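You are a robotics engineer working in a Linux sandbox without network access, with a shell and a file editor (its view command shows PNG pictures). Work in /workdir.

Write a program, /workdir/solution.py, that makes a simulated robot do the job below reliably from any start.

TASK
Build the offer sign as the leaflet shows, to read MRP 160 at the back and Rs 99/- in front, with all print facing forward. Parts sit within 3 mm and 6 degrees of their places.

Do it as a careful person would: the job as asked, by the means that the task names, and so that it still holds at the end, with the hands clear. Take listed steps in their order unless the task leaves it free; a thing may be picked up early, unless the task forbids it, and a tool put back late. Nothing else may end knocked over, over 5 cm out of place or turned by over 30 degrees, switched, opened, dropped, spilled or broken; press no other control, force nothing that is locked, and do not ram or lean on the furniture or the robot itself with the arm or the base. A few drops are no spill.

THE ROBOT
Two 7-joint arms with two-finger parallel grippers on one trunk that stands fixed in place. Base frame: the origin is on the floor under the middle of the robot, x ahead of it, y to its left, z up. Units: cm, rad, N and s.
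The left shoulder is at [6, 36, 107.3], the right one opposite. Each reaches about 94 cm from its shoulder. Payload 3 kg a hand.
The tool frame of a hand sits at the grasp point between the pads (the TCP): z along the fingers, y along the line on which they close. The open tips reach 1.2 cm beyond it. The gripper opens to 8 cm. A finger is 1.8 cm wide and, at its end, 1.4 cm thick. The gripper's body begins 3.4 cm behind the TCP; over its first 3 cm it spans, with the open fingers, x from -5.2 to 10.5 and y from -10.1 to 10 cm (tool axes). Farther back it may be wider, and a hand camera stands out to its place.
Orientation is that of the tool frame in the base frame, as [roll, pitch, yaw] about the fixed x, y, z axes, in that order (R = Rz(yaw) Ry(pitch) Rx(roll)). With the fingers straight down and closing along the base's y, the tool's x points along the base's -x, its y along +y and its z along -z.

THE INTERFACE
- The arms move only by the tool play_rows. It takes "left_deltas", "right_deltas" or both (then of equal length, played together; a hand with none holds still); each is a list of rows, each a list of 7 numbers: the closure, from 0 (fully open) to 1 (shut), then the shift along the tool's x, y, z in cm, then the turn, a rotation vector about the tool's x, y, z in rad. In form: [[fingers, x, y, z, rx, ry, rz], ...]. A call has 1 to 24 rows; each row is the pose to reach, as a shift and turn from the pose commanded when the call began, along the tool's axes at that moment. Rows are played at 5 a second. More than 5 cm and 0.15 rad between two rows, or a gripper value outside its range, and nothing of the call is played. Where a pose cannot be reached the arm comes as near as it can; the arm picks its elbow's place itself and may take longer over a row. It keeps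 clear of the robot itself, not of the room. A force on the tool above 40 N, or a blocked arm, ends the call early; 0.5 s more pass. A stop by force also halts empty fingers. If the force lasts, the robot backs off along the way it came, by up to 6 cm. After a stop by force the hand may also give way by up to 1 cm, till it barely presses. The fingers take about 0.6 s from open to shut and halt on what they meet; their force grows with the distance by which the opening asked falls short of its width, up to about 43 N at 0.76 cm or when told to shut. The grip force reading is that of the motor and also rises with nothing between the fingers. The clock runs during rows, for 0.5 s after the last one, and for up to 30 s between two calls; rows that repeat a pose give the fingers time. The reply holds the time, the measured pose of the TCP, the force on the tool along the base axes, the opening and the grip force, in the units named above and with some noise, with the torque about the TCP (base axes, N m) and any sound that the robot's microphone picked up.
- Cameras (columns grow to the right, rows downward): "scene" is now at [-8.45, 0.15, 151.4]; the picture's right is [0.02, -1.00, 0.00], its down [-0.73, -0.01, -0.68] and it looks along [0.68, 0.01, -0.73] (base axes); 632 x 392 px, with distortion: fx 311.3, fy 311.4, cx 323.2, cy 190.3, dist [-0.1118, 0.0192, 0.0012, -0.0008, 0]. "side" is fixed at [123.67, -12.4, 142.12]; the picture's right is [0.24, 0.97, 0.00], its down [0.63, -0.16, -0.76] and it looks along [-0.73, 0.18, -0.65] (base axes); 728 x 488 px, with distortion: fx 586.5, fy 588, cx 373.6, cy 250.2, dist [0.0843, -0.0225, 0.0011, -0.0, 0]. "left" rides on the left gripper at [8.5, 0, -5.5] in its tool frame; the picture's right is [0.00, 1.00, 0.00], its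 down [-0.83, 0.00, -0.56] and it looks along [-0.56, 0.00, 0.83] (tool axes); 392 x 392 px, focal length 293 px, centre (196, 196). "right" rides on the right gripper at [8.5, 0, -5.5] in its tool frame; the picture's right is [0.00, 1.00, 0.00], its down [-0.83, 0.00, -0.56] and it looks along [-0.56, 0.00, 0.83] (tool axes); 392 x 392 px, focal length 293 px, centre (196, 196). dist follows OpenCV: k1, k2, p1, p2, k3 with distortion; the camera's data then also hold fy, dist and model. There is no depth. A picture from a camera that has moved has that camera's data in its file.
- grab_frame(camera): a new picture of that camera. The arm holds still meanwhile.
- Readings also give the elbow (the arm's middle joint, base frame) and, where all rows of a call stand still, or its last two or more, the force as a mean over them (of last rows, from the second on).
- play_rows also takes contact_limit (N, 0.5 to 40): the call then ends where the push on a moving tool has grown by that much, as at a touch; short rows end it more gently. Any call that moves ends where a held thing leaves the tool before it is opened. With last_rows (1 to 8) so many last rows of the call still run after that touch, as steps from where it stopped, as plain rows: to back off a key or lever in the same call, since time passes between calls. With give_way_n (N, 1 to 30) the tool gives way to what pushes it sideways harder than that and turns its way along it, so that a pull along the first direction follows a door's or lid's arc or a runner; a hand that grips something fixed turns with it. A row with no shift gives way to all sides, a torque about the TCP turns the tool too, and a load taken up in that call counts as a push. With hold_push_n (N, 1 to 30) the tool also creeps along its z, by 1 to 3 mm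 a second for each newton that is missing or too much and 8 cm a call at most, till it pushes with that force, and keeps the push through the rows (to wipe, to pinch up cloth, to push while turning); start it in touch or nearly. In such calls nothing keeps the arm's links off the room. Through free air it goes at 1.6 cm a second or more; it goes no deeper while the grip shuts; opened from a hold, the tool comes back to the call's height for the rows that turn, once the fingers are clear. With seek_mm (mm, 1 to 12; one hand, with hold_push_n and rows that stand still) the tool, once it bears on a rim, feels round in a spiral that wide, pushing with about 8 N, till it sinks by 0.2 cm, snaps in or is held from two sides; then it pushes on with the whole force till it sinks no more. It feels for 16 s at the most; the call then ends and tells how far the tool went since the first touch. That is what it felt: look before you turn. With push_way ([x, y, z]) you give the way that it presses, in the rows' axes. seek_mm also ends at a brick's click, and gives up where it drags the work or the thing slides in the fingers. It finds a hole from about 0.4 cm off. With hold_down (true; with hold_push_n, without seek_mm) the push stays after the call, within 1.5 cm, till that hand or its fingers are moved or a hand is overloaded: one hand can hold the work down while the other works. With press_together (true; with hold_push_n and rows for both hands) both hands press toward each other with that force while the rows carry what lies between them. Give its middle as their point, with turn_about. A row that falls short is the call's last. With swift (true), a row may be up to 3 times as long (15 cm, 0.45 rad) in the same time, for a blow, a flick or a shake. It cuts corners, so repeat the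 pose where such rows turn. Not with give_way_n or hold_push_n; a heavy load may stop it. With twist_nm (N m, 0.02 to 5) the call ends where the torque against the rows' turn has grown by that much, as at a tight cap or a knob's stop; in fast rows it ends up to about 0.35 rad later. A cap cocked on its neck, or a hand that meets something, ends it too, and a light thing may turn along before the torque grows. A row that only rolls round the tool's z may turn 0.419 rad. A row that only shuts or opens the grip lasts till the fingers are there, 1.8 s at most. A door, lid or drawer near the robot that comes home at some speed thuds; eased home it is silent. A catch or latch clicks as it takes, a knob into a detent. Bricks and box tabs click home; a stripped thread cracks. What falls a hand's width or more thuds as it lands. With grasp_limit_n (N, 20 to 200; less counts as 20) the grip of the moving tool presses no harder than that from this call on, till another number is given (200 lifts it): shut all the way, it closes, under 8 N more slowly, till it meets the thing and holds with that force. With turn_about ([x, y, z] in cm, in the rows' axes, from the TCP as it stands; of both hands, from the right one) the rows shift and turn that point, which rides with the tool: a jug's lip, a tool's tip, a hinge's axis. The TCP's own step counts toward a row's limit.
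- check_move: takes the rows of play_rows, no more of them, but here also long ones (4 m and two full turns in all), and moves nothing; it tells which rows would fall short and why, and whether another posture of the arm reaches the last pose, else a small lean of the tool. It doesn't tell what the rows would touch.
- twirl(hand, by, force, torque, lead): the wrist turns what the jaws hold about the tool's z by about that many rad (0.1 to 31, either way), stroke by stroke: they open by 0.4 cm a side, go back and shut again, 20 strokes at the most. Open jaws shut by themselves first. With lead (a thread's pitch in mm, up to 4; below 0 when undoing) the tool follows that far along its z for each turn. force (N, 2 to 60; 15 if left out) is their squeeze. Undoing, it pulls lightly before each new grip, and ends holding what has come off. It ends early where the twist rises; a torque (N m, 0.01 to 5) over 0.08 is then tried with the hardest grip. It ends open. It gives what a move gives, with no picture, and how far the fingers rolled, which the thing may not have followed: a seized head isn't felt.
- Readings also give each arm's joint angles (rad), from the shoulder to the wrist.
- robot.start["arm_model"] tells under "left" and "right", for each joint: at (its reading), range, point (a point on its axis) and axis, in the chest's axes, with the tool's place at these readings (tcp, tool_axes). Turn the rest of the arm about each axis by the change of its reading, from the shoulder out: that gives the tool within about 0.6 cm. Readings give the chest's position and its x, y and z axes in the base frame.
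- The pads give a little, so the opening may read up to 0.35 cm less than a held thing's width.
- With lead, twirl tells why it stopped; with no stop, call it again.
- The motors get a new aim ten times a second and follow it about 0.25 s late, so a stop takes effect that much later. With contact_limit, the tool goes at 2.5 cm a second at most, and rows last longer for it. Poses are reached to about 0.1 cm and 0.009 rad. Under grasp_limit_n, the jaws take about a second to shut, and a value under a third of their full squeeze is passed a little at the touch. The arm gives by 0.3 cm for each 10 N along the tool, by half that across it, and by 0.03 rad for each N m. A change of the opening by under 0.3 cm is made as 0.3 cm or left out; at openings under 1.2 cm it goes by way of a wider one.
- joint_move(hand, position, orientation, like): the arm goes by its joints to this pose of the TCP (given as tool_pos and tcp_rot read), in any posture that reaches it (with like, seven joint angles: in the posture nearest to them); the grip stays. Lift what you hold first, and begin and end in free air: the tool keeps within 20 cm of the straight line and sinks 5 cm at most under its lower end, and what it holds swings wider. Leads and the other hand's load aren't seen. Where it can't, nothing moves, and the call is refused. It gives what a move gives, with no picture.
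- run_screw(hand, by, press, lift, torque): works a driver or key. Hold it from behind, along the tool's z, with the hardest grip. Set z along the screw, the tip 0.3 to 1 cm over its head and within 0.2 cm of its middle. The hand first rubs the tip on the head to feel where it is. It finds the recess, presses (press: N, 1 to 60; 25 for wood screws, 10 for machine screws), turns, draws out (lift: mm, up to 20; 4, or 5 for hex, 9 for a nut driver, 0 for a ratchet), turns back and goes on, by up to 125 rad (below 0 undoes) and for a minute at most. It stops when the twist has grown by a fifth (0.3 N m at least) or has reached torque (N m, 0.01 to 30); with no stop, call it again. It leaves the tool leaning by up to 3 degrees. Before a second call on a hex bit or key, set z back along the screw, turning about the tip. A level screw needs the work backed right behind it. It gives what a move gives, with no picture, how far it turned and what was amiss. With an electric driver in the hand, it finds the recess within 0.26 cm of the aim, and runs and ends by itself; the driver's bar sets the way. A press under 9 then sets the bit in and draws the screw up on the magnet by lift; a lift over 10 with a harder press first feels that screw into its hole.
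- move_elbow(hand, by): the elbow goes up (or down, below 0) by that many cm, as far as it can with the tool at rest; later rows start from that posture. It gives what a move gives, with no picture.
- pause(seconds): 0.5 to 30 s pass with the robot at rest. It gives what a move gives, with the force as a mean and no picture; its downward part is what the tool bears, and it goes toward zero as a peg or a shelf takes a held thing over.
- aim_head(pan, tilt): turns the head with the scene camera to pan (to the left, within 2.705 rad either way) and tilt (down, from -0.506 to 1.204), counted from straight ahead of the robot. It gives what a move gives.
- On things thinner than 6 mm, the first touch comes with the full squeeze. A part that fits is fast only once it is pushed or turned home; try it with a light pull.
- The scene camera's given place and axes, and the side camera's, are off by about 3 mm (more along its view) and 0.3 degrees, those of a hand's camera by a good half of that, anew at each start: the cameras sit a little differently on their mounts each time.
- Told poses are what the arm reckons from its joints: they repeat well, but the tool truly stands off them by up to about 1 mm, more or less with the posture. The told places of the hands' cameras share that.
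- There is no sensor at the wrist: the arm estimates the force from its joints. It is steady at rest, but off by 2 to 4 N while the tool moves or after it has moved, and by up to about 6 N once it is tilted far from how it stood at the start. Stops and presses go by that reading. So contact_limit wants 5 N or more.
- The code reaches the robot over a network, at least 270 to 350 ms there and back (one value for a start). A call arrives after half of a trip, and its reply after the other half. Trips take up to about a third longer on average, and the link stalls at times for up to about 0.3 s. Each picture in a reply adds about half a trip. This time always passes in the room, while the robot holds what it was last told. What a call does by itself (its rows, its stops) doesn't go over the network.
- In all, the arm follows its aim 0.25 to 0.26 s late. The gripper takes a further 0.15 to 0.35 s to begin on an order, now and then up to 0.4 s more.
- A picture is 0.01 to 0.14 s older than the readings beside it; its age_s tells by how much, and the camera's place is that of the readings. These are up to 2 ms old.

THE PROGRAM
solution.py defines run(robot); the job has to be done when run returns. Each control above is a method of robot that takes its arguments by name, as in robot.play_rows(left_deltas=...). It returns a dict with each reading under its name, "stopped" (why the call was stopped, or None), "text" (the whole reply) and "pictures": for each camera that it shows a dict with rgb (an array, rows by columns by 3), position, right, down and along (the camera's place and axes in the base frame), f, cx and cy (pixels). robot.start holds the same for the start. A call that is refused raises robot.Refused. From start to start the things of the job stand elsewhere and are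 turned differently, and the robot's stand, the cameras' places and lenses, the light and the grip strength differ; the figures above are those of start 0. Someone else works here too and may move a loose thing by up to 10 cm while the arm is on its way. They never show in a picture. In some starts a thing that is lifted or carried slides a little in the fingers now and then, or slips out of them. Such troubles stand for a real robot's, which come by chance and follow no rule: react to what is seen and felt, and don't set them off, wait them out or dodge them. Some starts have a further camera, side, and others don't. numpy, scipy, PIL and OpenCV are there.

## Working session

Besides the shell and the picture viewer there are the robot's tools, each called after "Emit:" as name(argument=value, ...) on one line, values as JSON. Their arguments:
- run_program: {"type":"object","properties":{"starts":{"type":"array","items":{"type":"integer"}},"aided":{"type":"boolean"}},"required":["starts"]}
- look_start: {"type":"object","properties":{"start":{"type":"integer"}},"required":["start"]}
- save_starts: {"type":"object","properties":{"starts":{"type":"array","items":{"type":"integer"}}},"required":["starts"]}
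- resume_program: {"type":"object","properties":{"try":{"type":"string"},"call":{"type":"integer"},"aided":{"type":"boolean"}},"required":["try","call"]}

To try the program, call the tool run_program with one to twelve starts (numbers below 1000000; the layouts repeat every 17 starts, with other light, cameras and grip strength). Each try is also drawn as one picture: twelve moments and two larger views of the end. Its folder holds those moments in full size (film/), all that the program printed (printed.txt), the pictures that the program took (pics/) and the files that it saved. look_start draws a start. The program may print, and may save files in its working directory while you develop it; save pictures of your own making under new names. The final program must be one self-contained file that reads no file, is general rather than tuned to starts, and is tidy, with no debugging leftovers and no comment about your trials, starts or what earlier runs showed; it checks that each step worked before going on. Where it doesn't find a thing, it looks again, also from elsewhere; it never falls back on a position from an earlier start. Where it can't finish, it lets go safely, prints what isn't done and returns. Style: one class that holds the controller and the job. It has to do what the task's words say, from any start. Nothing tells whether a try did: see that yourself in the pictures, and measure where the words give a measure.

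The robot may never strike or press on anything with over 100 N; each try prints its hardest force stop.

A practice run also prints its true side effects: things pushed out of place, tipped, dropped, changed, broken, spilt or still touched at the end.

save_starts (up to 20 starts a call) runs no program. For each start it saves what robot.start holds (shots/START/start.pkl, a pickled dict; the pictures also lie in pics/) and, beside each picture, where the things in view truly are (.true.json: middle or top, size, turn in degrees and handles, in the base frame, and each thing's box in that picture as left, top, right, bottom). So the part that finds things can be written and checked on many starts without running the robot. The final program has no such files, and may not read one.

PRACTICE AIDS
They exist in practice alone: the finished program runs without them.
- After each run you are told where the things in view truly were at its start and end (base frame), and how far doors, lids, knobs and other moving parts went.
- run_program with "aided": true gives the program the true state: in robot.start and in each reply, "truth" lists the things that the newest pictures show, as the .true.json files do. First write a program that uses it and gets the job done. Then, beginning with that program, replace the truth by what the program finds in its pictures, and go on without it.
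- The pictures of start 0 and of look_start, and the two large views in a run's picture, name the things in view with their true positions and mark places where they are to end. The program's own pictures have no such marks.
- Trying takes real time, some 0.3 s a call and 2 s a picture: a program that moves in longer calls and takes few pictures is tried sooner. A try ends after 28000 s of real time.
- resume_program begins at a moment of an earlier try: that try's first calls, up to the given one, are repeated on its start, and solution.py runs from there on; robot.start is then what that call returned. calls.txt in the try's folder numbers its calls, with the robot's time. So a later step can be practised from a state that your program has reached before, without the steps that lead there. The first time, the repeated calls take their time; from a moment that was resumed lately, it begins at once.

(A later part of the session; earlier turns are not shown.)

```bash
cd /workdir && cat src/a_geom.py src/b_shapes.py
```

```text
import itertools
from types import SimpleNamespace

import cv2
import numpy as np
from scipy import ndimage
from scipy.spatial.transform import Rotation

HANDS = ("left", "right")
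UP = np.array([0.0, 0.0, 1.0])


def frame(position=(0.0, 0.0, 0.0), turn=(0.0, 0.0, 0.0)):
    """Homogeneous pose from a position and a rotation vector."""
    pose = np.eye(4)
    pose[:3, :3] = cv2.Rodrigues(np.asarray(turn, float))[0]
    pose[:3, 3] = position
    return pose


def upright(x, y, z, yaw):
    return frame((x, y, z), (0.0, 0.0, yaw))


def inverse(pose):
    result = np.eye(4)
    result[:3, :3] = pose[:3, :3].T
    result[:3, 3] = -pose[:3, :3].T @ pose[:3, 3]
    return result


def carry(pose, points):
    return np.asarray(points, float) @ pose[:3, :3].T + pose[:3, 3]


def shifted(pose, shift):
    result = pose.copy()
    result[:3, 3] += shift
    return result


def turn_of(matrix):
    return Rotation.from_matrix(matrix[..., :3, :3]).as_rotvec()


def yaw_of(pose):
    return float(np.arctan2(pose[1, 0], pose[0, 0]))


def length(vector):
    return np.linalg.norm(vector, axis=-1)


def unit(vector):
    return vector / np.maximum(length(vector), 1e-9)[..., None]


def apart(first, second):
    """Distance and angle between two poses."""
    return float(length(first[:3, 3] - second[:3, 3])), float(length(turn_of(inverse(first) @ second)))


def blend(first, second, share):
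    step = inverse(first) @ second
    return first @ frame(step[:3, 3] * share, turn_of(step) * share)


def span(low, high):
    """Box between two corners, as (pose, half sizes)."""
    low, high = np.asarray(low, float), np.asarray(high, float)
    return frame((low + high) / 2), np.abs(high - low) / 2


def box_gaps(poses_a, halves_a, poses_b, halves_b):
    """Lower bound of the distance between pairs of boxes, by separating axes; below 0 they overlap."""
    turn = np.einsum("nki,nkj->nij", poses_a[:, :3, :3], poses_b[:, :3, :3])
    offset = np.einsum("nki,nk->ni", poses_a[:, :3, :3], poses_b[:, :3, 3] - poses_a[:, :3, 3])
    size = np.abs(turn)
    along_a = np.abs(offset) - halves_a - np.einsum("nij,nj->ni", size, halves_b)
    along_b = np.abs(np.einsum("ni,nij->nj", offset, turn)) - halves_b - np.einsum("nij,ni->nj", size, halves_a)
    one, two = [1, 2, 0], [2, 0, 1]
    crossed = (np.abs(offset[:, two, None] * turn[:, one] - offset[:, one, None] * turn[:, two])
               - halves_a[:, one, None] * size[:, two] - halves_a[:, two, None] * size[:, one]
               - halves_b[:, None, one] * size[:, :, two] - halves_b[:, None, two] * size[:, :, one])
    sine = np.sqrt(np.maximum(1 - turn ** 2, 0))
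    crossed = np.where(sine > 0.05, crossed / np.maximum(sine, 0.05), -np.inf)
    return np.maximum(np.maximum(along_a.max(1), along_b.max(1)), crossed.max((1, 2)))


def edge_points(points, first, second, radius, crease=1.0):
    """Rows of [axis of the rounding, the normals of both faces, radius, weight where both faces show]."""
    points = np.atleast_2d(points)
    first, second = np.broadcast_to(first, points.shape), np.broadcast_to(second, points.shape)
    core = points - radius * (first + second) / (1 + (first * second).sum(1, keepdims=True))
    return np.column_stack([core, first, second, np.full(len(points), radius), np.full(len(points), crease)])


def spaced(low, high, spacing):
    return np.linspace(low + 0.3, high - 0.3, max(2, round((high - low) / spacing)))


def box_edges(low, high, radius, spacing):
    rows, axes = [], np.eye(3)
    for along, side_a, side_b in itertools.product(range(3), (-1, 1), (-1, 1)):
        a, b = (along + 1) % 3, (along + 2) % 3
        corner = axes[a] * (high if side_a > 0 else low)[a] + axes[b] * (high if side_b > 0 else low)[b]
        points = corner + np.outer(spaced(low[along], high[along], spacing), axes[along])
        rows.append(edge_points(points, side_a * axes[a], side_b * axes[b], radius, 0.5))
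    return np.vstack(rows)


def socket_edges(centre, half):
    rows, axes = [], np.eye(3)
    for across, side in itertools.product((0, 1), (-1, 1)):
        run = spaced(-half[1 - across], half[1 - across], 0.5)
        points = centre + side * half[across] * axes[across] + np.outer(run, axes[1 - across])
        rows.append(edge_points(points, UP, -side * axes[across], 0.1))
    return np.vstack(rows)


def spokes(count, phase=0.0):
    angles = (np.arange(count) + phase) * 2 * np.pi / count
    return np.column_stack([np.cos(angles), np.sin(angles), np.zeros(count)])


def hole_edges(centre, radius):
    return edge_points(centre + radius * spokes(12), UP, -spokes(12), 0.1)


def base_edges():
    back = box_edges((-10, RISER, -2.9), (10, 5.9, 2.9), 0.0, 0.8)
    front = box_edges((-10, -5.9, -2.9), (10, RISER, -0.9), 0.0, 0.8)
    steps = np.vstack([back, front])
    steps = steps[(np.abs(steps[:, 1] - RISER) > 0.01) | (steps[:, 2] > -0.91)]
    sockets = [socket_edges(np.array([x, y, top]), (1.475, 0.975)) for y, top in ROWS for x in COLUMNS]
    return np.vstack([steps, *sockets, *(hole_edges(np.array([x, HOLE_Y, 2.9]), 0.68) for x in HOLES_X)])


def post_edges():
    rims = [edge_points(0.6 * spokes(20) + end * 4.75 * UP, end * UP, spokes(20), 0.15) for end in (-1, 1)]
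    flanks = [edge_points(0.6 / np.cos(np.pi / 8) * spokes(8, 0.5) + z * UP, spokes(8), spokes(8, 1), 0.6, 0.0)
              for z in spaced(-4.75, 4.75, 0.6)]
    return np.vstack(rims + flanks)


def shape(half, edges, boxes=None):
    half = np.array(half)
    return SimpleNamespace(half=half, boxes=boxes or [span(-half, half)], edges=edges)


# The base, about its middle: y and top of the back and the front row, x of the sockets, the post holes.
ROWS = ((0.45, 2.9), (-4.25, -0.9))
COLUMNS = (-6.6, -2.2, 2.2, 6.6)
RISER, HOLE_Y, HOLES_X = -1.15, 4.25, (-7.0, 7.0)
BOARD = frame((0, -2.6, 0), (1.08, 0, 0))

SHAPES = {
    "block": shape((1.4, 0.9, 2.3), box_edges((-1.4, -0.9, -2.3), (1.4, 0.9, 2.3), 0.12, 0.4)),
    "post": shape((0.6, 0.6, 4.75), post_edges()),
    "header": shape((10, 1.2, 3.1), box_edges((-10, -1.2, -3.1), (10, 1.2, 3.1), 0.05, 0.5)),
    "holder": shape((2, 4.2, 1.5), np.vstack([box_edges((-2, -4.2, -1.5), (2, 4.2, 1.5), 0.0, 0.5),
                                              *(hole_edges(np.array([0, y, 1.5]), 0.75) for y in (-2.4, 2.4))])),
    "base": shape((10, 5.9, 2.9), base_edges(),
                  [span((-10, RISER, -2.9), (10, 5.9, 2.9)), span((-10, -5.9, -2.9), (10, RISER, -0.9))]),
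    "leaflet": shape((21, 9.65, 13.25), None,
                     [(BOARD, np.array([21, 15.0, 0.5])), span((-21, -9.65, -13.25), (21, 9.65, -12.75))]),
}

# Print as strokes (x1, z1, x2, z2, width) on the front face, about the part's middle.
BARS = {"a": (-0.65, 1.78, 0.65, 1.78), "b": (0.65, 1.78, 0.65, 0.52), "c": (0.65, 0.52, 0.65, -0.74),
        "d": (-0.65, -0.74, 0.65, -0.74), "e": (-0.65, -0.74, -0.65, 0.52), "f": (-0.65, 0.52, -0.65, 1.78),
        "g": (-0.65, 0.52, 0.65, 0.52)}
PRINTS = {digit: [(*BARS[bar], 0.3) for bar in bars]
          for digit, bars in (("0", "abcdef"), ("5", "afgcd"), ("6", "afgcde"), ("8", "abcdefg"), ("9", "abcdfg"))}
PRINTS.update({
    "1": [(0, 1.78, 0, -0.74, 0.3)],
    "/-": [(-0.85, -0.7, -0.07, 1.72, 0.3), (0.28, 0.35, 0.95, 0.35, 0.3)],
    "MRP": [(-0.5, 0.55, 0.5, 0.55, 1.2)],
    "Rs": [(-0.45, 0.0, -0.45, 1.0, 0.75), (0.5, -0.1, 0.5, 0.5, 0.6)],
    "BLEACH": [(-7.5, 0.9, -1.5, 0.9, 2.8), (1.5, 1.0, 8.5, 1.0, 0.8), (-10, -2.5, 10, -2.5, 2.0)],
})
LABELS = {("block", "red"): ("MRP",), ("block", "green"): ("Rs",), ("block", "white"): ("0", "1", "6", "8"),
          ("block", "yellow"): ("5", "9", "/-"), ("header", "green"): ("BLEACH",)}
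HALF_TURNS = [frame(turn=np.pi * axis) for axis in (np.zeros(3), *np.eye(3))]


def thing(kind, pose, colour=None):
    return SimpleNamespace(kind=kind, pose=pose, colour=colour, shape=SHAPES[kind],
                           label="post" if kind == "post" else None,
                           evidence=np.zeros((len(HALF_TURNS), len(LABELS.get((kind, colour), ())))))


def boxes_of(things):
    return [(item.pose @ pose, half) for item in things for pose, half in item.shape.boxes]


def finger_boxes(opening):
    """Both fingers in the tool frame: the pad, the slanted neck and the root."""
    boxes = []
    for side in (-1, 1):
        inner = opening / 2
        neck = frame((0, side * (inner + 1.62), -1.4), (side * 0.55, 0, 0))
        boxes += [span((-0.9, side * inner, -0.5), (0.9, side * (inner + 1.4), 1.2)),
                  (neck, np.array([1.0, 0.35, 1.05])),
                  span((-1.05, side * (inner + 1.3), -3.4), (1.05, side * (inner + 2.65), -2.1))]
    return boxes
```

```bash
cd /workdir && cat src/c_vision.py
```

```text
def colour_masks(rgb):
    """Pixels by colour, judged against the wood of the table in the same picture."""
    logs = np.log(cv2.GaussianBlur(rgb, (0, 0), 0.7) + 4)
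    red, blue, level = logs[..., 0] - logs[..., 1], logs[..., 2] - logs[..., 1], logs[..., 1]
    wood = (red > 0.03) & (red < 0.45) & (blue < -0.18) & (blue > -0.8) & (level > 3)
    for _ in range(2):
        if wood.sum() < 200:
            break
        red, blue, level = (plane - np.median(plane[wood]) for plane in (red, blue, level))
        wood = (np.abs(red) < 0.06) & (np.abs(blue) < 0.1)
    tint = red + 0.58 * blue
    grey = (np.abs(tint) < 0.14) & (blue > 0.16)
    bright = level - 2 * (blue - 0.35) > -0.1
    yellow = (blue < -0.45) & (tint < -0.3) & (red > -0.25) & (level > -1.2)
    masks = {"wood": (np.abs(tint) < 0.14) & (blue < 0.14), "grey": grey, "white": grey & bright,
             "slate": grey & ~bright, "yellow": yellow, "red": (red > 0.5) & (tint > 0.35),
             "green": (tint < -0.22) & (red < -0.15) & ~yellow}
    return {name: mask.astype(np.float32) for name, mask in masks.items()}


def picture_of(data, camera, fingers=()):
    """A picture free of distortion, with the camera's pose, the colour masks and the fingers in view."""
    lens = np.array([[data["f"], 0, data["cx"] - 0.5], [0, data.get("fy", data["f"]), data["cy"] - 0.5], [0, 0, 1]])
    rgb = np.asarray(data["rgb"], np.float32)
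    if data.get("dist") is not None:
        rgb = cv2.undistort(rgb, lens, np.array(data["dist"], float))
    pose = frame(data["position"])
    pose[:3, :3] = Rotation.from_matrix(np.column_stack([data["right"], data["down"], data["along"]])).as_matrix()
    picture = SimpleNamespace(camera=camera, pose=pose, lens=lens, rgb=rgb, masks=colour_masks(rgb),
                              fingers=list(fingers), free=np.ones(rgb.shape[:2], np.float32))
    for box, half in fingers:
        corners = project(picture, carry(box, CORNERS * (half + 0.1)))
        cv2.fillConvexPoly(picture.free, cv2.convexHull(corners.round().astype(np.int32)), 0)
    return picture


CORNERS = np.array(list(itertools.product((-1, 1), repeat=3)))


def project(picture, points):
    local = carry(inverse(picture.pose), points) @ picture.lens.T
    return local[..., :2] / np.maximum(local[..., 2:], 0.5)


def sample(image, pixels):
    pixels = np.asarray(pixels, np.float32)
    return cv2.remap(image, pixels[..., 0], pixels[..., 1], cv2.INTER_LINEAR, borderMode=cv2.BORDER_REPLICATE)


def in_frame(picture, pixels, border=3):
    return ((pixels > border) & (pixels < np.array(picture.rgb.shape[1::-1]) - 1 - border)).all(-1)


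def hidden(eye, points, boxes, grown=0.0):
    """Which points lie behind one of the boxes, seen from the eye."""
    result = np.zeros(points.shape[:-1], bool)
    for pose, half in boxes:
        start = carry(inverse(pose), eye)
        rays = (points - eye) @ pose[:3, :3] + 1e-9
        first, second = (-half - grown - start) / rays, (half + grown - start) / rays
        enter, leave = np.minimum(first, second).max(-1), np.maximum(first, second).min(-1)
        result |= (enter < leave) & (enter < 1) & (leave > 0)
    return result


# The map of the work area: its corner, its cell and its number of cells along x and y.
MAP_CORNER, MAP_CELL, MAP_SIZE = np.array([16.0, -36.0]), 0.25, (352, 352)


def votes(pictures, colour, height):
    """For each map cell at this height: the share of pictures that show the colour there, and how many see it."""
    cells = np.array([[MAP_CELL, 0, MAP_CORNER[0]], [0, MAP_CELL, MAP_CORNER[1]], [0, 0, height], [0, 0, 1]])
    shown, seen = np.zeros(MAP_SIZE[::-1], np.float32), np.zeros(MAP_SIZE[::-1], np.float32)
    columns, rows = np.arange(MAP_SIZE[0]), np.arange(MAP_SIZE[1])[:, None]
    for picture in pictures:
        warp = picture.lens @ inverse(picture.pose)[:3] @ cells
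        ahead = warp[2, 0] * columns + warp[2, 1] * rows + warp[2, 2] > 1
        for total, image in ((shown, picture.masks[colour] * picture.free), (seen, picture.free)):
            total += ahead * cv2.warpPerspective(image, warp, MAP_SIZE, flags=cv2.INTER_LINEAR | cv2.WARP_INVERSE_MAP)
    return shown / np.maximum(seen, 0.5), seen


def table_height(pictures):
    """The height at which the pictures agree best on where the wood is."""
    heights, disagreement = np.arange(60.0, 90.0, 0.5), []
    for height in heights:
        share, seen = votes(pictures, "wood", height)
        weight = np.maximum(seen - 1, 0)
        disagreement.append((share * (1 - share) * weight).sum() / (share * weight).sum())
    return float(heights[np.argmin(disagreement)])


def stencil(yaw, filled, empty, reach):
    """Filter that gives the mean over the filled rectangles (x1, y1, x2, y2) less that over the empty ones."""
    steps = np.arange(-round(reach / MAP_CELL), round(reach / MAP_CELL) + 1) * MAP_CELL
    x = np.cos(yaw) * steps + np.sin(yaw) * steps[:, None]
    y = np.cos(yaw) * steps[:, None] - np.sin(yaw) * steps
    kernel = np.zeros(x.shape)
    for rectangles, sign in ((filled, 1), (empty, -1)):
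        for x1, y1, x2, y2 in rectangles:
            cover = np.clip(np.minimum(np.minimum(x - x1, x2 - x), np.minimum(y - y1, y2 - y)) / MAP_CELL + 0.5, 0, 1)
            kernel += sign * cover / cover.sum() / len(rectangles)
    return kernel.astype(np.float32)


def top_stencil(half_x, half_y, gap=0.15, rim=0.6):
    """Filled and empty rectangles for a flat top that stands free."""
    x, y = half_x + gap, half_y + gap
    return ([(gap - half_x, gap - half_y, half_x - gap, half_y - gap)],
            [(-x, y, x, y + rim), (-x, -y - rim, x, -y), (x, -y, x + rim, y), (-x - rim, -y, -x, y)])


def search(layers, yaws, least, spacing, most, allowed=True):
    """Best places (score, x, y, yaw) for layers of (map, filled, empty), at least the spacing apart."""
    best, turn = np.full(MAP_SIZE[::-1], -9.0), np.zeros(MAP_SIZE[::-1])
    for yaw in yaws:
        score = np.mean([cv2.filter2D(plane, -1, stencil(yaw, filled, empty, 1.42 * np.abs(filled + empty).max()),
                                      borderType=cv2.BORDER_CONSTANT) for plane, filled, empty in layers], 0)
        turn[score > best] = yaw
        best = np.maximum(best, score)
    found, best = [], np.where(allowed, best, -9.0)
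    while len(found) < most and best.max() > least:
        row, column = np.unravel_index(best.argmax(), best.shape)
        found.append((best[row, column], *(MAP_CORNER + MAP_CELL * np.array([column, row])), turn[row, column]))
        cv2.circle(best, (int(column), int(row)), round(spacing / MAP_CELL), -9.0, -1)
    return found


def solid(pictures, colour, height):
    """Map of the cells that nearly all pictures show in this colour."""
    share, seen = votes(pictures, colour, height)
    return (np.clip((share - 0.45) / 0.45, 0, 1) * (seen > 1.5)).astype(np.float32)


def outline(item, picture, others):
    """The visible edge points of a thing: where they are, their pixels, the normals there and their weights."""
    edges, eye = item.shape.edges, carry(inverse(item.pose), picture.pose[:3, 3])
    sight = unit(eye - edges[:, :3])
    facing = np.column_stack([(edges[:, 3:6] * sight).sum(1), (edges[:, 6:9] * sight).sum(1)]) > 0
    tangent, middle = unit(np.cross(edges[:, 3:6], edges[:, 6:9])), unit(edges[:, 3:6] + edges[:, 6:9])
    aside = unit(np.cross(tangent, sight))
    aside *= np.sign((aside * middle).sum(1, keepdims=True))
    crease = facing.all(1)
    local = edges[:, :3] + edges[:, 9:10] * np.where(crease[:, None], middle, aside)
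    weights = np.where(crease, edges[:, 10], 1.0)
    points = carry(item.pose, local)
    pixels = project(picture, points)
    keep = facing.any(1) & (weights > 0) & in_frame(picture, pixels) & (np.abs((tangent * sight).sum(1)) < 0.97)
    keep[keep] = ~(hidden(eye, local[keep], item.shape.boxes, -0.25)
                   | hidden(picture.pose[:3, 3], points[keep], picture.fingers)
                   | hidden(picture.pose[:3, 3], points[keep], others, 0.05))
    run = unit(project(picture, points[keep] + 0.01 * tangent[keep] @ item.pose[:3, :3].T) - pixels[keep])
    return points[keep], pixels[keep], run[:, ::-1] * (1, -1), weights[keep]


def edge_terms(item, pictures, others, pivot, reach):
    """Edge strength across each outline point, and the pixels it moves by per twist of the pivot or the camera."""
    offsets, terms = np.arange(-reach, reach + 0.25, 0.5), []
    for index, picture in enumerate(pictures):
        points, pixels, normals, weights = outline(item, picture, others)
        if len(points) < 4:
            continue
        line = pixels[:, None] + np.arange(-reach - 1, reach + 1.25, 0.5)[:, None] * normals[:, None]
        run = normals[:, None, ::-1] * (1, -1)
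        colours = np.mean([sample(picture.rgb, line + step * run) for step in (-1.5, -0.5, 0.5, 1.5)], 0)
        change = length(colours[:, 4:] + colours[:, 3:-1] - colours[:, 1:-3] - colours[:, :-4]) / 2
        strength = change / (length(colours[:, 2:-2]).mean(1, keepdims=True) + 60)
        local = carry(inverse(picture.pose), points)
        scale = picture.lens[0, 0] / local[:, 2:]
        slope = scale * np.column_stack([normals, -(normals * local[:, :2]).sum(1) / local[:, 2]])
        turned = slope @ picture.pose[:3, :3].T @ pivot[:3, :3]
        terms.append((strength, np.hstack([turned, np.cross(carry(inverse(pivot), points), turned)]),
                      -np.hstack([slope, np.cross(local, slope)]), weights, scale[:, 0], np.full(len(points), index)))
    if not terms:
        return None
    names = ("strength", "by_thing", "by_camera", "weights", "scale", "picture")
    return SimpleNamespace(offsets=offsets, **{name: np.concatenate(part) for name, part in zip(names, zip(*terms))})


def nearest_edges(terms, width):
    """Offset of the likeliest edge from each outline point, and the weight of that measurement."""
    strength = terms.strength
    inner = strength[:, 1:-1]
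    peaks = (inner >= strength[:, :-2]) & (inner > strength[:, 2:]) & (inner > 0.035)
    merit = peaks * np.sqrt(inner) * np.exp(-0.5 * (terms.offsets[1:-1] / width) ** 2)
    rows, best = np.arange(len(inner)), merit.argmax(1) + 1
    before, at, after = strength[rows, best - 1], strength[rows, best], strength[rows, best + 1]
    offsets = terms.offsets[best] + 0.25 * np.clip((after - before) / np.maximum(2 * at - before - after, 1e-6), -1, 1)
    spread = 0.5 + 0.015 * terms.scale
    weights = (merit.max(1) > 0) * terms.weights * np.minimum(at / 0.15, 1) / (1 + (offsets / width) ** 2) ** 2
    return offsets, weights / spread ** 2


def twisted(pose, pivot, twist):
    return pivot @ frame(twist[:3], twist[3:]) @ inverse(pivot) @ pose


def align(item, pictures, others, spread, pivot=None):
    """Fit a thing's pose to the edges in the pictures, within the spread of a twist about the pivot.

    Returns the share of its outline that then lies on edges; 0 if too little of it shows."""
    start, spread = item.pose, np.array(spread, float)
    pivot = frame(start[:3, 3]) if pivot is None else pivot
    terms = edge_terms(item, pictures, others, pivot, 1)
    if terms is None:
        return 0.0
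    reach = int(np.clip(2.5 * np.percentile(length(terms.by_thing * spread), 90), 3, 24))
    terms = edge_terms(item, pictures, others, pivot, reach)
    merit = np.sqrt(np.minimum(terms.strength, 0.4)) * terms.weights[:, None]
    some = np.arange(0, len(merit), len(merit) // 400 + 1)
    random, twist = np.random.default_rng(0), np.zeros(6)
    for scatter in (1.2, 0.5, 0.25, 0.1):
        tries = np.vstack([twist, twist + scatter * spread * random.normal(size=(1500, 6))])
        columns = np.clip(np.rint(2 * (tries @ terms.by_thing[some].T + reach)), 0, 4 * reach).astype(int)
        twist = tries[np.argmax(merit[some, columns].mean(1) - 0.003 * ((tries / spread) ** 2).sum(1))]
    for width in (2.0, 1.5, 1.0, 1.0, 1.0):
        item.pose = twisted(start, pivot, twist)
        terms = edge_terms(item, pictures, others, pivot, 4)
        if terms is None:
            return 0.0
        offsets, weights = nearest_edges(terms, width)
        weighted = terms.by_thing.T * weights / 4
        twist = twist + np.linalg.solve(weighted @ terms.by_thing + np.diag(spread ** -2),
                                        weighted @ offsets - twist / spread ** 2)
    item.pose = twisted(start, pivot, twist)
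    on_edge = (weights > 0) & (np.abs(offsets) < 0.8 + 0.03 * terms.scale)
    return float((on_edge * terms.weights).sum() / max(terms.weights.sum(), 12))


def calibrate(things, pictures):
    """Fit the hand cameras' mounts, the table's height and the things that stand on it together.

    Moves the pictures and the things, and returns the correction of each mount and the rise of the table."""
    count = 13 + 3 * len(things)
    prior = np.array([0.12] * 3 + [0.002] * 3)
    prior = np.concatenate([prior, prior, [3.0], np.tile([3.0, 3.0, 1.0], len(things))]) ** -2
    mounts, total = {hand: np.eye(4) for hand in HANDS}, np.zeros(count)
    sides = np.array([HANDS.index(picture.camera) for picture in pictures])
    for width in (3.0, 3.0, 2.0, 2.0, 1.5, 1.0, 1.0, 1.0):
        normal, pull = np.diag(prior), -prior * total
        for index, item in enumerate(things):
            others = boxes_of(other for other in things if other is not item)
            terms = edge_terms(item, pictures, others, frame(item.pose[:3, 3]), 7)
            if terms is None:
                continue
            offsets, weights = nearest_edges(terms, width)
            slopes = np.zeros((len(offsets), count))
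            for side in (0, 1):
                slopes[:, 6 * side:6 * side + 6] = terms.by_camera * (sides[terms.picture] == side)[:, None]
            slopes[:, [13 + 3 * index, 14 + 3 * index, 12, 15 + 3 * index]] = terms.by_thing[:, [0, 1, 2, 5]]
            normal += slopes.T * weights / 30 @ slopes
            pull += slopes.T * weights / 30 @ offsets
        step = np.linalg.solve(normal, pull)
        total += step
        for hand, twist in zip(HANDS, step[:12].reshape(2, 6)):
            change = frame(twist[:3], twist[3:])
            mounts[hand] = mounts[hand] @ change
            for picture in pictures:
                picture.pose = picture.pose @ change if picture.camera == hand else picture.pose
        for item, (x, y, yaw) in zip(things, step[13:].reshape(-1, 3)):
            item.pose = twisted(item.pose, frame(item.pose[:3, 3]), np.array([x, y, step[12], 0, 0, yaw]))
    return mounts, float(total[12])


def cells_of(points):
    return (np.asarray(points)[..., :2] - MAP_CORNER) / MAP_CELL


def map_value(plane, points):
    return ndimage.map_coordinates(plane, np.atleast_2d(cells_of(points)).T[::-1], order=0)


def table_maps(pictures, table):
    """How far each cell lies inside the table's outline, and from anything that is not bare wood."""
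    share, seen = votes(pictures, "wood", table)
    bare = cv2.morphologyEx(((share > 0.3) & (seen > 0.9)).astype(np.uint8), cv2.MORPH_OPEN, np.ones((7, 7)))
    sure = cv2.morphologyEx(((share > 0.7) & (seen > 1.5)).astype(np.uint8), cv2.MORPH_OPEN, np.ones((7, 7)))
    top = np.zeros_like(bare)
    if sure.any():
        cv2.fillConvexPoly(top, cv2.convexHull(cv2.findNonZero(sure)), 1)
    return [ndimage.distance_transform_edt(np.pad(plane, 1))[1:-1, 1:-1] * MAP_CELL for plane in (top, bare & top)]


def gap_between(first, second):
    """Least gap between two lists of boxes."""
    pairs = [(*a, *b) for a in first for b in second]
    return box_gaps(*(np.array(column) for column in zip(*pairs))).min() if pairs else np.inf


def find_base(pictures, table):
    upper = [[(x1, y1 + 2.375, x2, y2 + 2.375) for x1, y1, x2, y2 in part] for part in top_stencil(10, 3.525, 0.4, 1.2)]
    layers = [(solid(pictures, "slate", table + 5.8), *upper),
              (solid(pictures, "slate", table + 2.0), *top_stencil(10, 5.9, 0.4, 1.2))]
    fits = []
    for _, x, y, yaw in search(layers, np.radians(np.arange(0, 360, 5)), 0.3, 8.0, 2):
        for turn in (0, np.pi):
            base = thing("base", upright(x, y, table + 2.9, yaw + turn))
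            fits.append((align(base, pictures, [], (0.5, 0.5, 0.8, 0.002, 0.002, 0.04)), base))
    quality, base = max(fits, key=lambda fit: fit[0], default=(0, None))
    return base if quality > 0.3 else None


def find_leaflet(pictures, table, inside, bare):
    covered = np.where(bare > 0, -1, inside > 0).astype(np.float32)
    around = [(-20.5, -2.5, 20.5, -0.3)] * 2 + [(-23.5, 0, -21.3, 6), (21.3, 0, 23.5, 6)]
    layers = [(covered, [(-20.7, 0.3, 20.7, 2.5), (-20.7, 2.5, 20.7, 16)], around),
              (votes(pictures, "white", table + 1.0)[0], [(-20.7, 0.3, 20.7, 1.2)], [])]
    for _, x, y, yaw in search(layers, np.radians(np.arange(0, 360, 2)), 0.75, 10.0, 1):
        return thing("leaflet", upright(x, y, table + 13.25, yaw) @ frame((0, 9.65, 0)))
    return None


def find_parts(pictures, kind, colour, rests, floors, allowed, known):
    """Parts of one kind and colour that rest in one of these attitudes on one of these heights, best first."""
    places = []
    for rest, floor in itertools.product(rests, floors):
        half = np.abs(rest[:3, :3]) @ SHAPES[kind].half
        layer = (solid(pictures, colour, floor + 2 * half[2]), *top_stencil(*half[:2]))
        yaws = np.arange(0, np.pi, min(0.13, 0.3 / half[:2].max())) if half[0] != half[1] else [0.0]
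        places += [(score, upright(x, y, floor + half[2], yaw) @ rest)
                   for score, x, y, yaw in search([layer], yaws, 0.35, 1.5 * half[:2].min(), 10, allowed)]
    found = []
    for score, pose in sorted(places, key=lambda place: -place[0]):
        part = thing(kind, pose, colour)
        if gap_between(boxes_of([part]), boxes_of(known + found)) < -0.4:
            continue
        spread = (0.2, 0.2, 0.05, 0.002, 0.002, 0.2 / part.shape.half[:2].max())
        quality = align(part, pictures, boxes_of(known + found), spread)
        trace("candidate", part, score, quality)
        if quality > 0.3 if kind == "post" else quality > 0.6 and score + quality > 1.3:
            found.append(part)
    return found


def find_holder(pictures, posts, table, others):
    """The holder under these posts, or None; with a single post it may lie to any side."""
    fits = []
    for post in posts:
        foot = post.pose[:2, 3]
        mates = [mate.pose[:2, 3] - foot for mate in posts if abs(length(mate.pose[:2, 3] - foot) - 4.8) < 0.6]
        for way in mates or spokes(16)[:, :2]:
            holder = thing("holder", upright(*(foot + 2.4 * unit(way)), table + 1.5, np.arctan2(-way[0], way[1])))
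            spread = (0.1, 0.1, 0.05, 0.002, 0.002, 0.12)
            fits.append((align(holder, pictures, others, spread, post.pose), holder))
    quality, holder = max(fits, key=lambda fit: fit[0], default=(0, None))
    return holder if quality > 0.6 else None


def print_template(label, x, z):
    """Ink of a print on a grid over the face."""
    ink = np.zeros(x.shape, np.float32)
    for x1, z1, x2, z2, width in PRINTS[label]:
        size = np.hypot(x2 - x1, z2 - z1)
        along = ((x - x1) * (x2 - x1) + (z - z1) * (z2 - z1)) / size
        across = ((x - x1) * (z2 - z1) - (z - z1) * (x2 - x1)) / size
        ink[(np.abs(across) < width / 2) & (np.abs(along - size / 2) < (size + width) / 2)] = 1
    return ink


def print_evidence(part, picture, others):
    """How well each (half turn, label) explains the face that this picture shows, and how well it shows."""
    labels, half = LABELS[part.kind, part.colour], part.shape.half
    x, z = np.meshgrid(np.arange(0.25 - half[0], half[0] - 0.22, 0.05), np.arange(0.3 - half[2], half[2] - 0.27, 0.05))
    face = np.stack([x, np.full(x.shape, -half[1]), z], -1)
    fits, clarity = np.zeros((len(HALF_TURNS), len(labels))), np.zeros(len(HALF_TURNS))
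    for index, turn in enumerate(HALF_TURNS):
        pose = part.pose @ turn
        if unit(carry(inverse(pose), picture.pose[:3, 3]) + (0, half[1], 0))[1] > -0.2:
            continue
        points = carry(pose, face)
        pixels = project(picture, points)
        shown = in_frame(picture, pixels) & ~hidden(picture.pose[:3, 3], points, others + picture.fingers, 0.1)
        if shown.mean() < (0.7 if part.kind == "block" else 0.4):
            continue
        across, down = (np.median((np.diff(pixels, axis=axis) / 0.05).reshape(-1, 2), 0) for axis in (1, 0))
        area = abs(across[0] * down[1] - across[1] * down[0])
        sharp_x, sharp_z = area / length(down), area / length(across)
        level = sample(picture.rgb[..., 1], pixels)[shown]
        plane = np.linalg.qr(np.column_stack([np.ones(len(level)), x[shown], z[shown]]))[0]
        ink = (level - plane @ (plane.T @ level)) / (level.mean() + 15) * (1 if part.colour in ("red", "green") else -1)
        for column, label in enumerate(labels):
            blurred = cv2.GaussianBlur(print_template(label, x, z), (0, 0), 15 / sharp_x, sigmaY=15 / sharp_z)
            models = np.array([np.roll(blurred, shift, (0, 1))[shown]
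                               for shift in itertools.product((-3, -1, 1, 3), (-2, -1, 0, 1, 2))])
            models = unit(models - models @ plane @ plane.T)
            fits[index, column] = (models @ ink).max() / np.sqrt(ink @ ink + 0.05 ** 2 * len(ink))
        clarity[index] = min(sharp_x, sharp_z) * shown.mean()
    return fits, clarity
```

```bash
cd /workdir && cat src/d_arm.py
```

```text
CAMERA_PLACE, CAMERA_DIP = np.array([8.5, 0.0, -5.5]), np.radians(55.8)
HAND_BOXES = [span((-2.7, -10.1, -11.5), (2.7, 10.1, -3.4)), span((-5.2, -1.7, -8.3), (-2.7, 1.7, -4.3)),
              span((7.3, -2.1, -8.5), (10.7, 2.1, -4.8)), span((2.7, -2.1, -10.0), (8.0, 2.1, -6.3)),
              span((-5.5, -9.0, -17.0), (5.5, 9.0, -11.5)), span((-5.0, -5.0, -28.0), (5.0, 5.0, -17.0))]
LINK_RADIUS = 6.5
STANDING = [np.eye(4)]
LYING = [frame(turn=np.pi / 2 * np.array(axis)) for axis in ((0, 1, 0), (0, -1, 0), (1, 0, 0), (-1, 0, 0))]
RESTS = STANDING + LYING + [HALF_TURNS[1]]
PITCHES = {pitch: frame(turn=(0, np.radians(pitch), 0)) for pitch in range(-40, 61, 10)}
SQUARE, SKEWED = [(0, 0)], list(itertools.product((-20, -10, 0, 10, 20), repeat=2))


def pointing(position, yaw, pitch=0.0):
    """Tool pose with the fingers down, the camera towards yaw, and pitched about the line of closing."""
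    return upright(*position, yaw) @ frame(turn=(np.pi, 0, 0)) @ frame(turn=(0, pitch, 0))


def viewing(eye, azimuth, dip):
    """Tool pose that puts the hand's camera at the eye, looking along the azimuth and down by the dip."""
    pose = pointing((0, 0, 0), azimuth + np.pi, dip - CAMERA_DIP)
    return shifted(pose, eye - pose[:3, :3] @ CAMERA_PLACE)


def forward(model, joints):
    """Tool poses, and each joint's point and axis, for rows of joint angles."""
    turn, shift = np.tile(np.eye(3), (len(joints), 1, 1)), np.tile(model.chest, (len(joints), 1))
    points, axes = [], []
    for point, axis, angles in zip(model.points, model.axes, (joints - model.at).T[:, :, None, None]):
        points.append(turn @ point + shift)
        axes.append(turn @ axis)
        cross = np.cross(np.eye(3), axis)
        turn = turn @ (np.eye(3) + np.sin(angles) * cross + (1 - np.cos(angles)) * (cross @ cross))
        shift = points[-1] - turn @ point
    poses = np.tile(np.eye(4), (len(joints), 1, 1))
    poses[:, :3, :3], poses[:, :3, 3] = turn @ model.tool[:3, :3], turn @ model.tool[:3, 3] + shift
    return poses, np.stack(points, 1), np.stack(axes, 1)


def postures(model, poses, margin=0.18):
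    """Joint angles with the elbow up for these tool poses, and their strain: infinite where out of reach."""
    way = poses[:, :3, 3] - model.chest - model.points[0]
    joints = np.tile([0.0, 0.3, 0.0, 2.0, 0.0, 0.9, 0.0], (len(poses), 1))
    joints[:, 0] = model.axes[0, 2] * np.arctan2(way[:, 1], way[:, 0])
    now, _, axes = forward(model, joints)
    joints[:, 6] = np.arctan2((np.cross(now[:, :3, 0], poses[:, :3, 0]) * axes[:, 6]).sum(1),
                              (now[:, :3, 0] * poses[:, :3, 0]).sum(1))
    free = [0, 1, 3, 4, 5, 6]
    for _ in range(16):
        now, points, axes = forward(model, joints)
        error = np.hstack([(poses - now)[:, :3, 3] / 30, turn_of(poses[:, :3, :3] @ now[:, :3, :3].transpose(0, 2, 1))])
        slopes = np.concatenate([np.cross(axes, now[:, None, :3, 3] - points) / 30, axes], 2)[:, free]
        step = np.linalg.solve(slopes @ slopes.transpose(0, 2, 1) + 1e-3 * np.eye(6), slopes @ error[..., None])[..., 0]
        joints[:, free] += step / np.maximum(1, np.abs(step).max(1, keepdims=True) / 0.4)
        joints[:, 3] = np.maximum(joints[:, 3], 0.52 + margin / 3)
    low, high = model.limits.T
    middle = (low[6] + high[6]) / 2
    joints[:, 6] = (joints[:, 6] - middle + np.pi) % (2 * np.pi) + middle - np.pi
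    spare = np.minimum(np.minimum(joints - low, high - joints).min(1), joints[:, 5])
    strain = 4 * np.maximum(0.5 - spare, 0) + 2 * np.maximum(0.9 - joints[:, 3], 0)
    return joints, np.where((length(error) < 0.003) & (spare > margin), strain, np.inf)


def link_points(model, joints):
    """Middles of the spheres that cover the arm from the elbow to the wrist."""
    points = forward(model, joints)[1]
    return points[:, 3, None] + np.linspace(0, 1, 7)[:, None] * (points[:, 4] - points[:, 3])[:, None]


def point_gaps(points, boxes):
    """Distance from each point to each box, along a new last axis."""
    poses, halves = (np.array(column) for column in zip(*boxes))
    local = np.einsum("...kj,kji->...ki", points[..., None, :] - poses[:, :3, 3], poses[:, :3, :3])
    return length(np.maximum(np.abs(local) - halves, 0))


def swept_gaps(poses, moving, fixed, enough=2.5):
    """For each pose, the least gap between the boxes that it carries and the fixed boxes."""
    carried = poses[:, None] @ np.array([pose for pose, _ in moving])
    halves, (places, sizes) = np.array([half for _, half in moving]), (np.array(column) for column in zip(*fixed))
    row, box, other = np.nonzero(point_gaps(carried[..., :3, 3], fixed) < length(halves)[:, None] + enough)
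    gaps = np.full(len(poses), float(enough))
    if len(row):
        np.minimum.at(gaps, row, box_gaps(carried[row, box], halves[box], places[other], sizes[other]))
    return gaps


def lean_and_yaw(pose):
    """An attitude as the lean of the fingers from straight down, and the yaw before that lean."""
    axis = np.cross(-UP, pose[:3, 2])
    lean = unit(axis) * np.arctan2(length(axis), -pose[2, 2])
    return lean, yaw_of(frame(turn=-lean) @ pose)


def sweep(first, last, yaw_change, step):
    """Poses on the straight line after the first pose, with this change of yaw on the way."""
    (lean, yaw), end_lean = lean_and_yaw(first), lean_and_yaw(last)[0]
    way = last[:3, 3] - first[:3, 3]
    count = int(np.ceil(max(length(way) / step, (abs(yaw_change) + length(end_lean - lean)) / 0.13, 1e-3)))
    return [frame(first[:3, 3] + share * way, lean + share * (end_lean - lean))
            @ pointing((0, 0, 0), yaw + share * yaw_change) for share in np.arange(1, count + 1) / count]


def straight(first, last, step):
    distance, angle = apart(first, last)
    count = int(np.ceil(max(distance / step, angle / 0.13, 1e-3)))
    return [blend(first, last, share) for share in np.arange(1, count + 1) / count]


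def grasps_of(part, skews):
    """Ways to hold a part where it rests, as (tool pose in the part's frame, room between the pads, cost).

    A skew is a roll and a yaw by which the pads are off the part's faces as they close."""
    half, axes = part.shape.half, part.pose[:3, :3].T
    if part.kind == "post":
        level = spokes(24) if abs(axes[2, 2]) > 0.8 else unit(np.cross(UP, axes[2])) * np.array([[1], [-1]])
        lines = [(unit(line - (line @ axes[2]) * axes[2]), 1.2, axes[2]) for line in level]
    else:
        lines = [(side * axes[index], 2 * half[index], axes[index - 1]) for index in range(3) for side in (1, -1)
                 if abs(axes[index, 2]) < 0.6 and half[index] < 3.5]
    grasps = []
    for line, width, axis in lines:
        down = min((side * way for way in (axis, np.cross(line, axis)) for side in (1, -1)), key=lambda way: way[2])
        level = frame(part.pose[:3, 3])
        level[:3, :3] = np.column_stack([np.cross(line, down), line, down])
        long, _, tall = (np.abs(axes @ level[:3, :3]) * half[:, None]).max(0)
        long, tall = max(long, half.min()), max(tall, half.min())
        shifts = (2.6, 0.0) if long > 8 else (0.0, long - 1.0, 1.0 - long) if long > 2 else (0.0,)
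        for (roll, yaw), shift, depth in itertools.product(np.radians(skews), shifts, (0.9, 0.45, 0.0)):
            skewed = inverse(part.pose) @ level @ upright(shift, 0, depth - tall, yaw) @ frame(turn=(roll, 0, 0))
            slack = 2.4 * abs(roll) + 1.8 * abs(yaw)
            cost = 0.9 - depth + 0.6 * (shift != shifts[0]) + 0.4 * width + 4 * slack
            grasps += [(skewed @ pose, round(width + slack, 2), cost + (pitch / 20) ** 2 + abs(pitch) / 30)
                       for pitch, pose in PITCHES.items()]
    return grasps


def between_pads(part, pose):
    """A part's pose in the tool frame once the pads have squared it, and its width between them."""
    line = pose[1, :3]
    if part.kind == "post":
        normal, width = unit(line * (1, 1, 0)), 1.2
    else:
        index = np.argmax(np.abs(line))
        normal, width = np.eye(3)[index] * np.sign(line[index]), 2 * part.shape.half[index]
    axis = np.cross(pose[:3, :3] @ normal, (0, 1, 0))
    square = frame(turn=unit(axis) * np.arcsin(length(axis))) @ pose
    square[1, 3] = 0
    return square, width


def rest_of(pose):
    """The attitude of resting on the face that is lowest in this pose."""
    index = np.argmax(np.abs(pose[2, :3]))
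    return min(RESTS, key=lambda rest: -rest[2, index] * pose[2, index])
```

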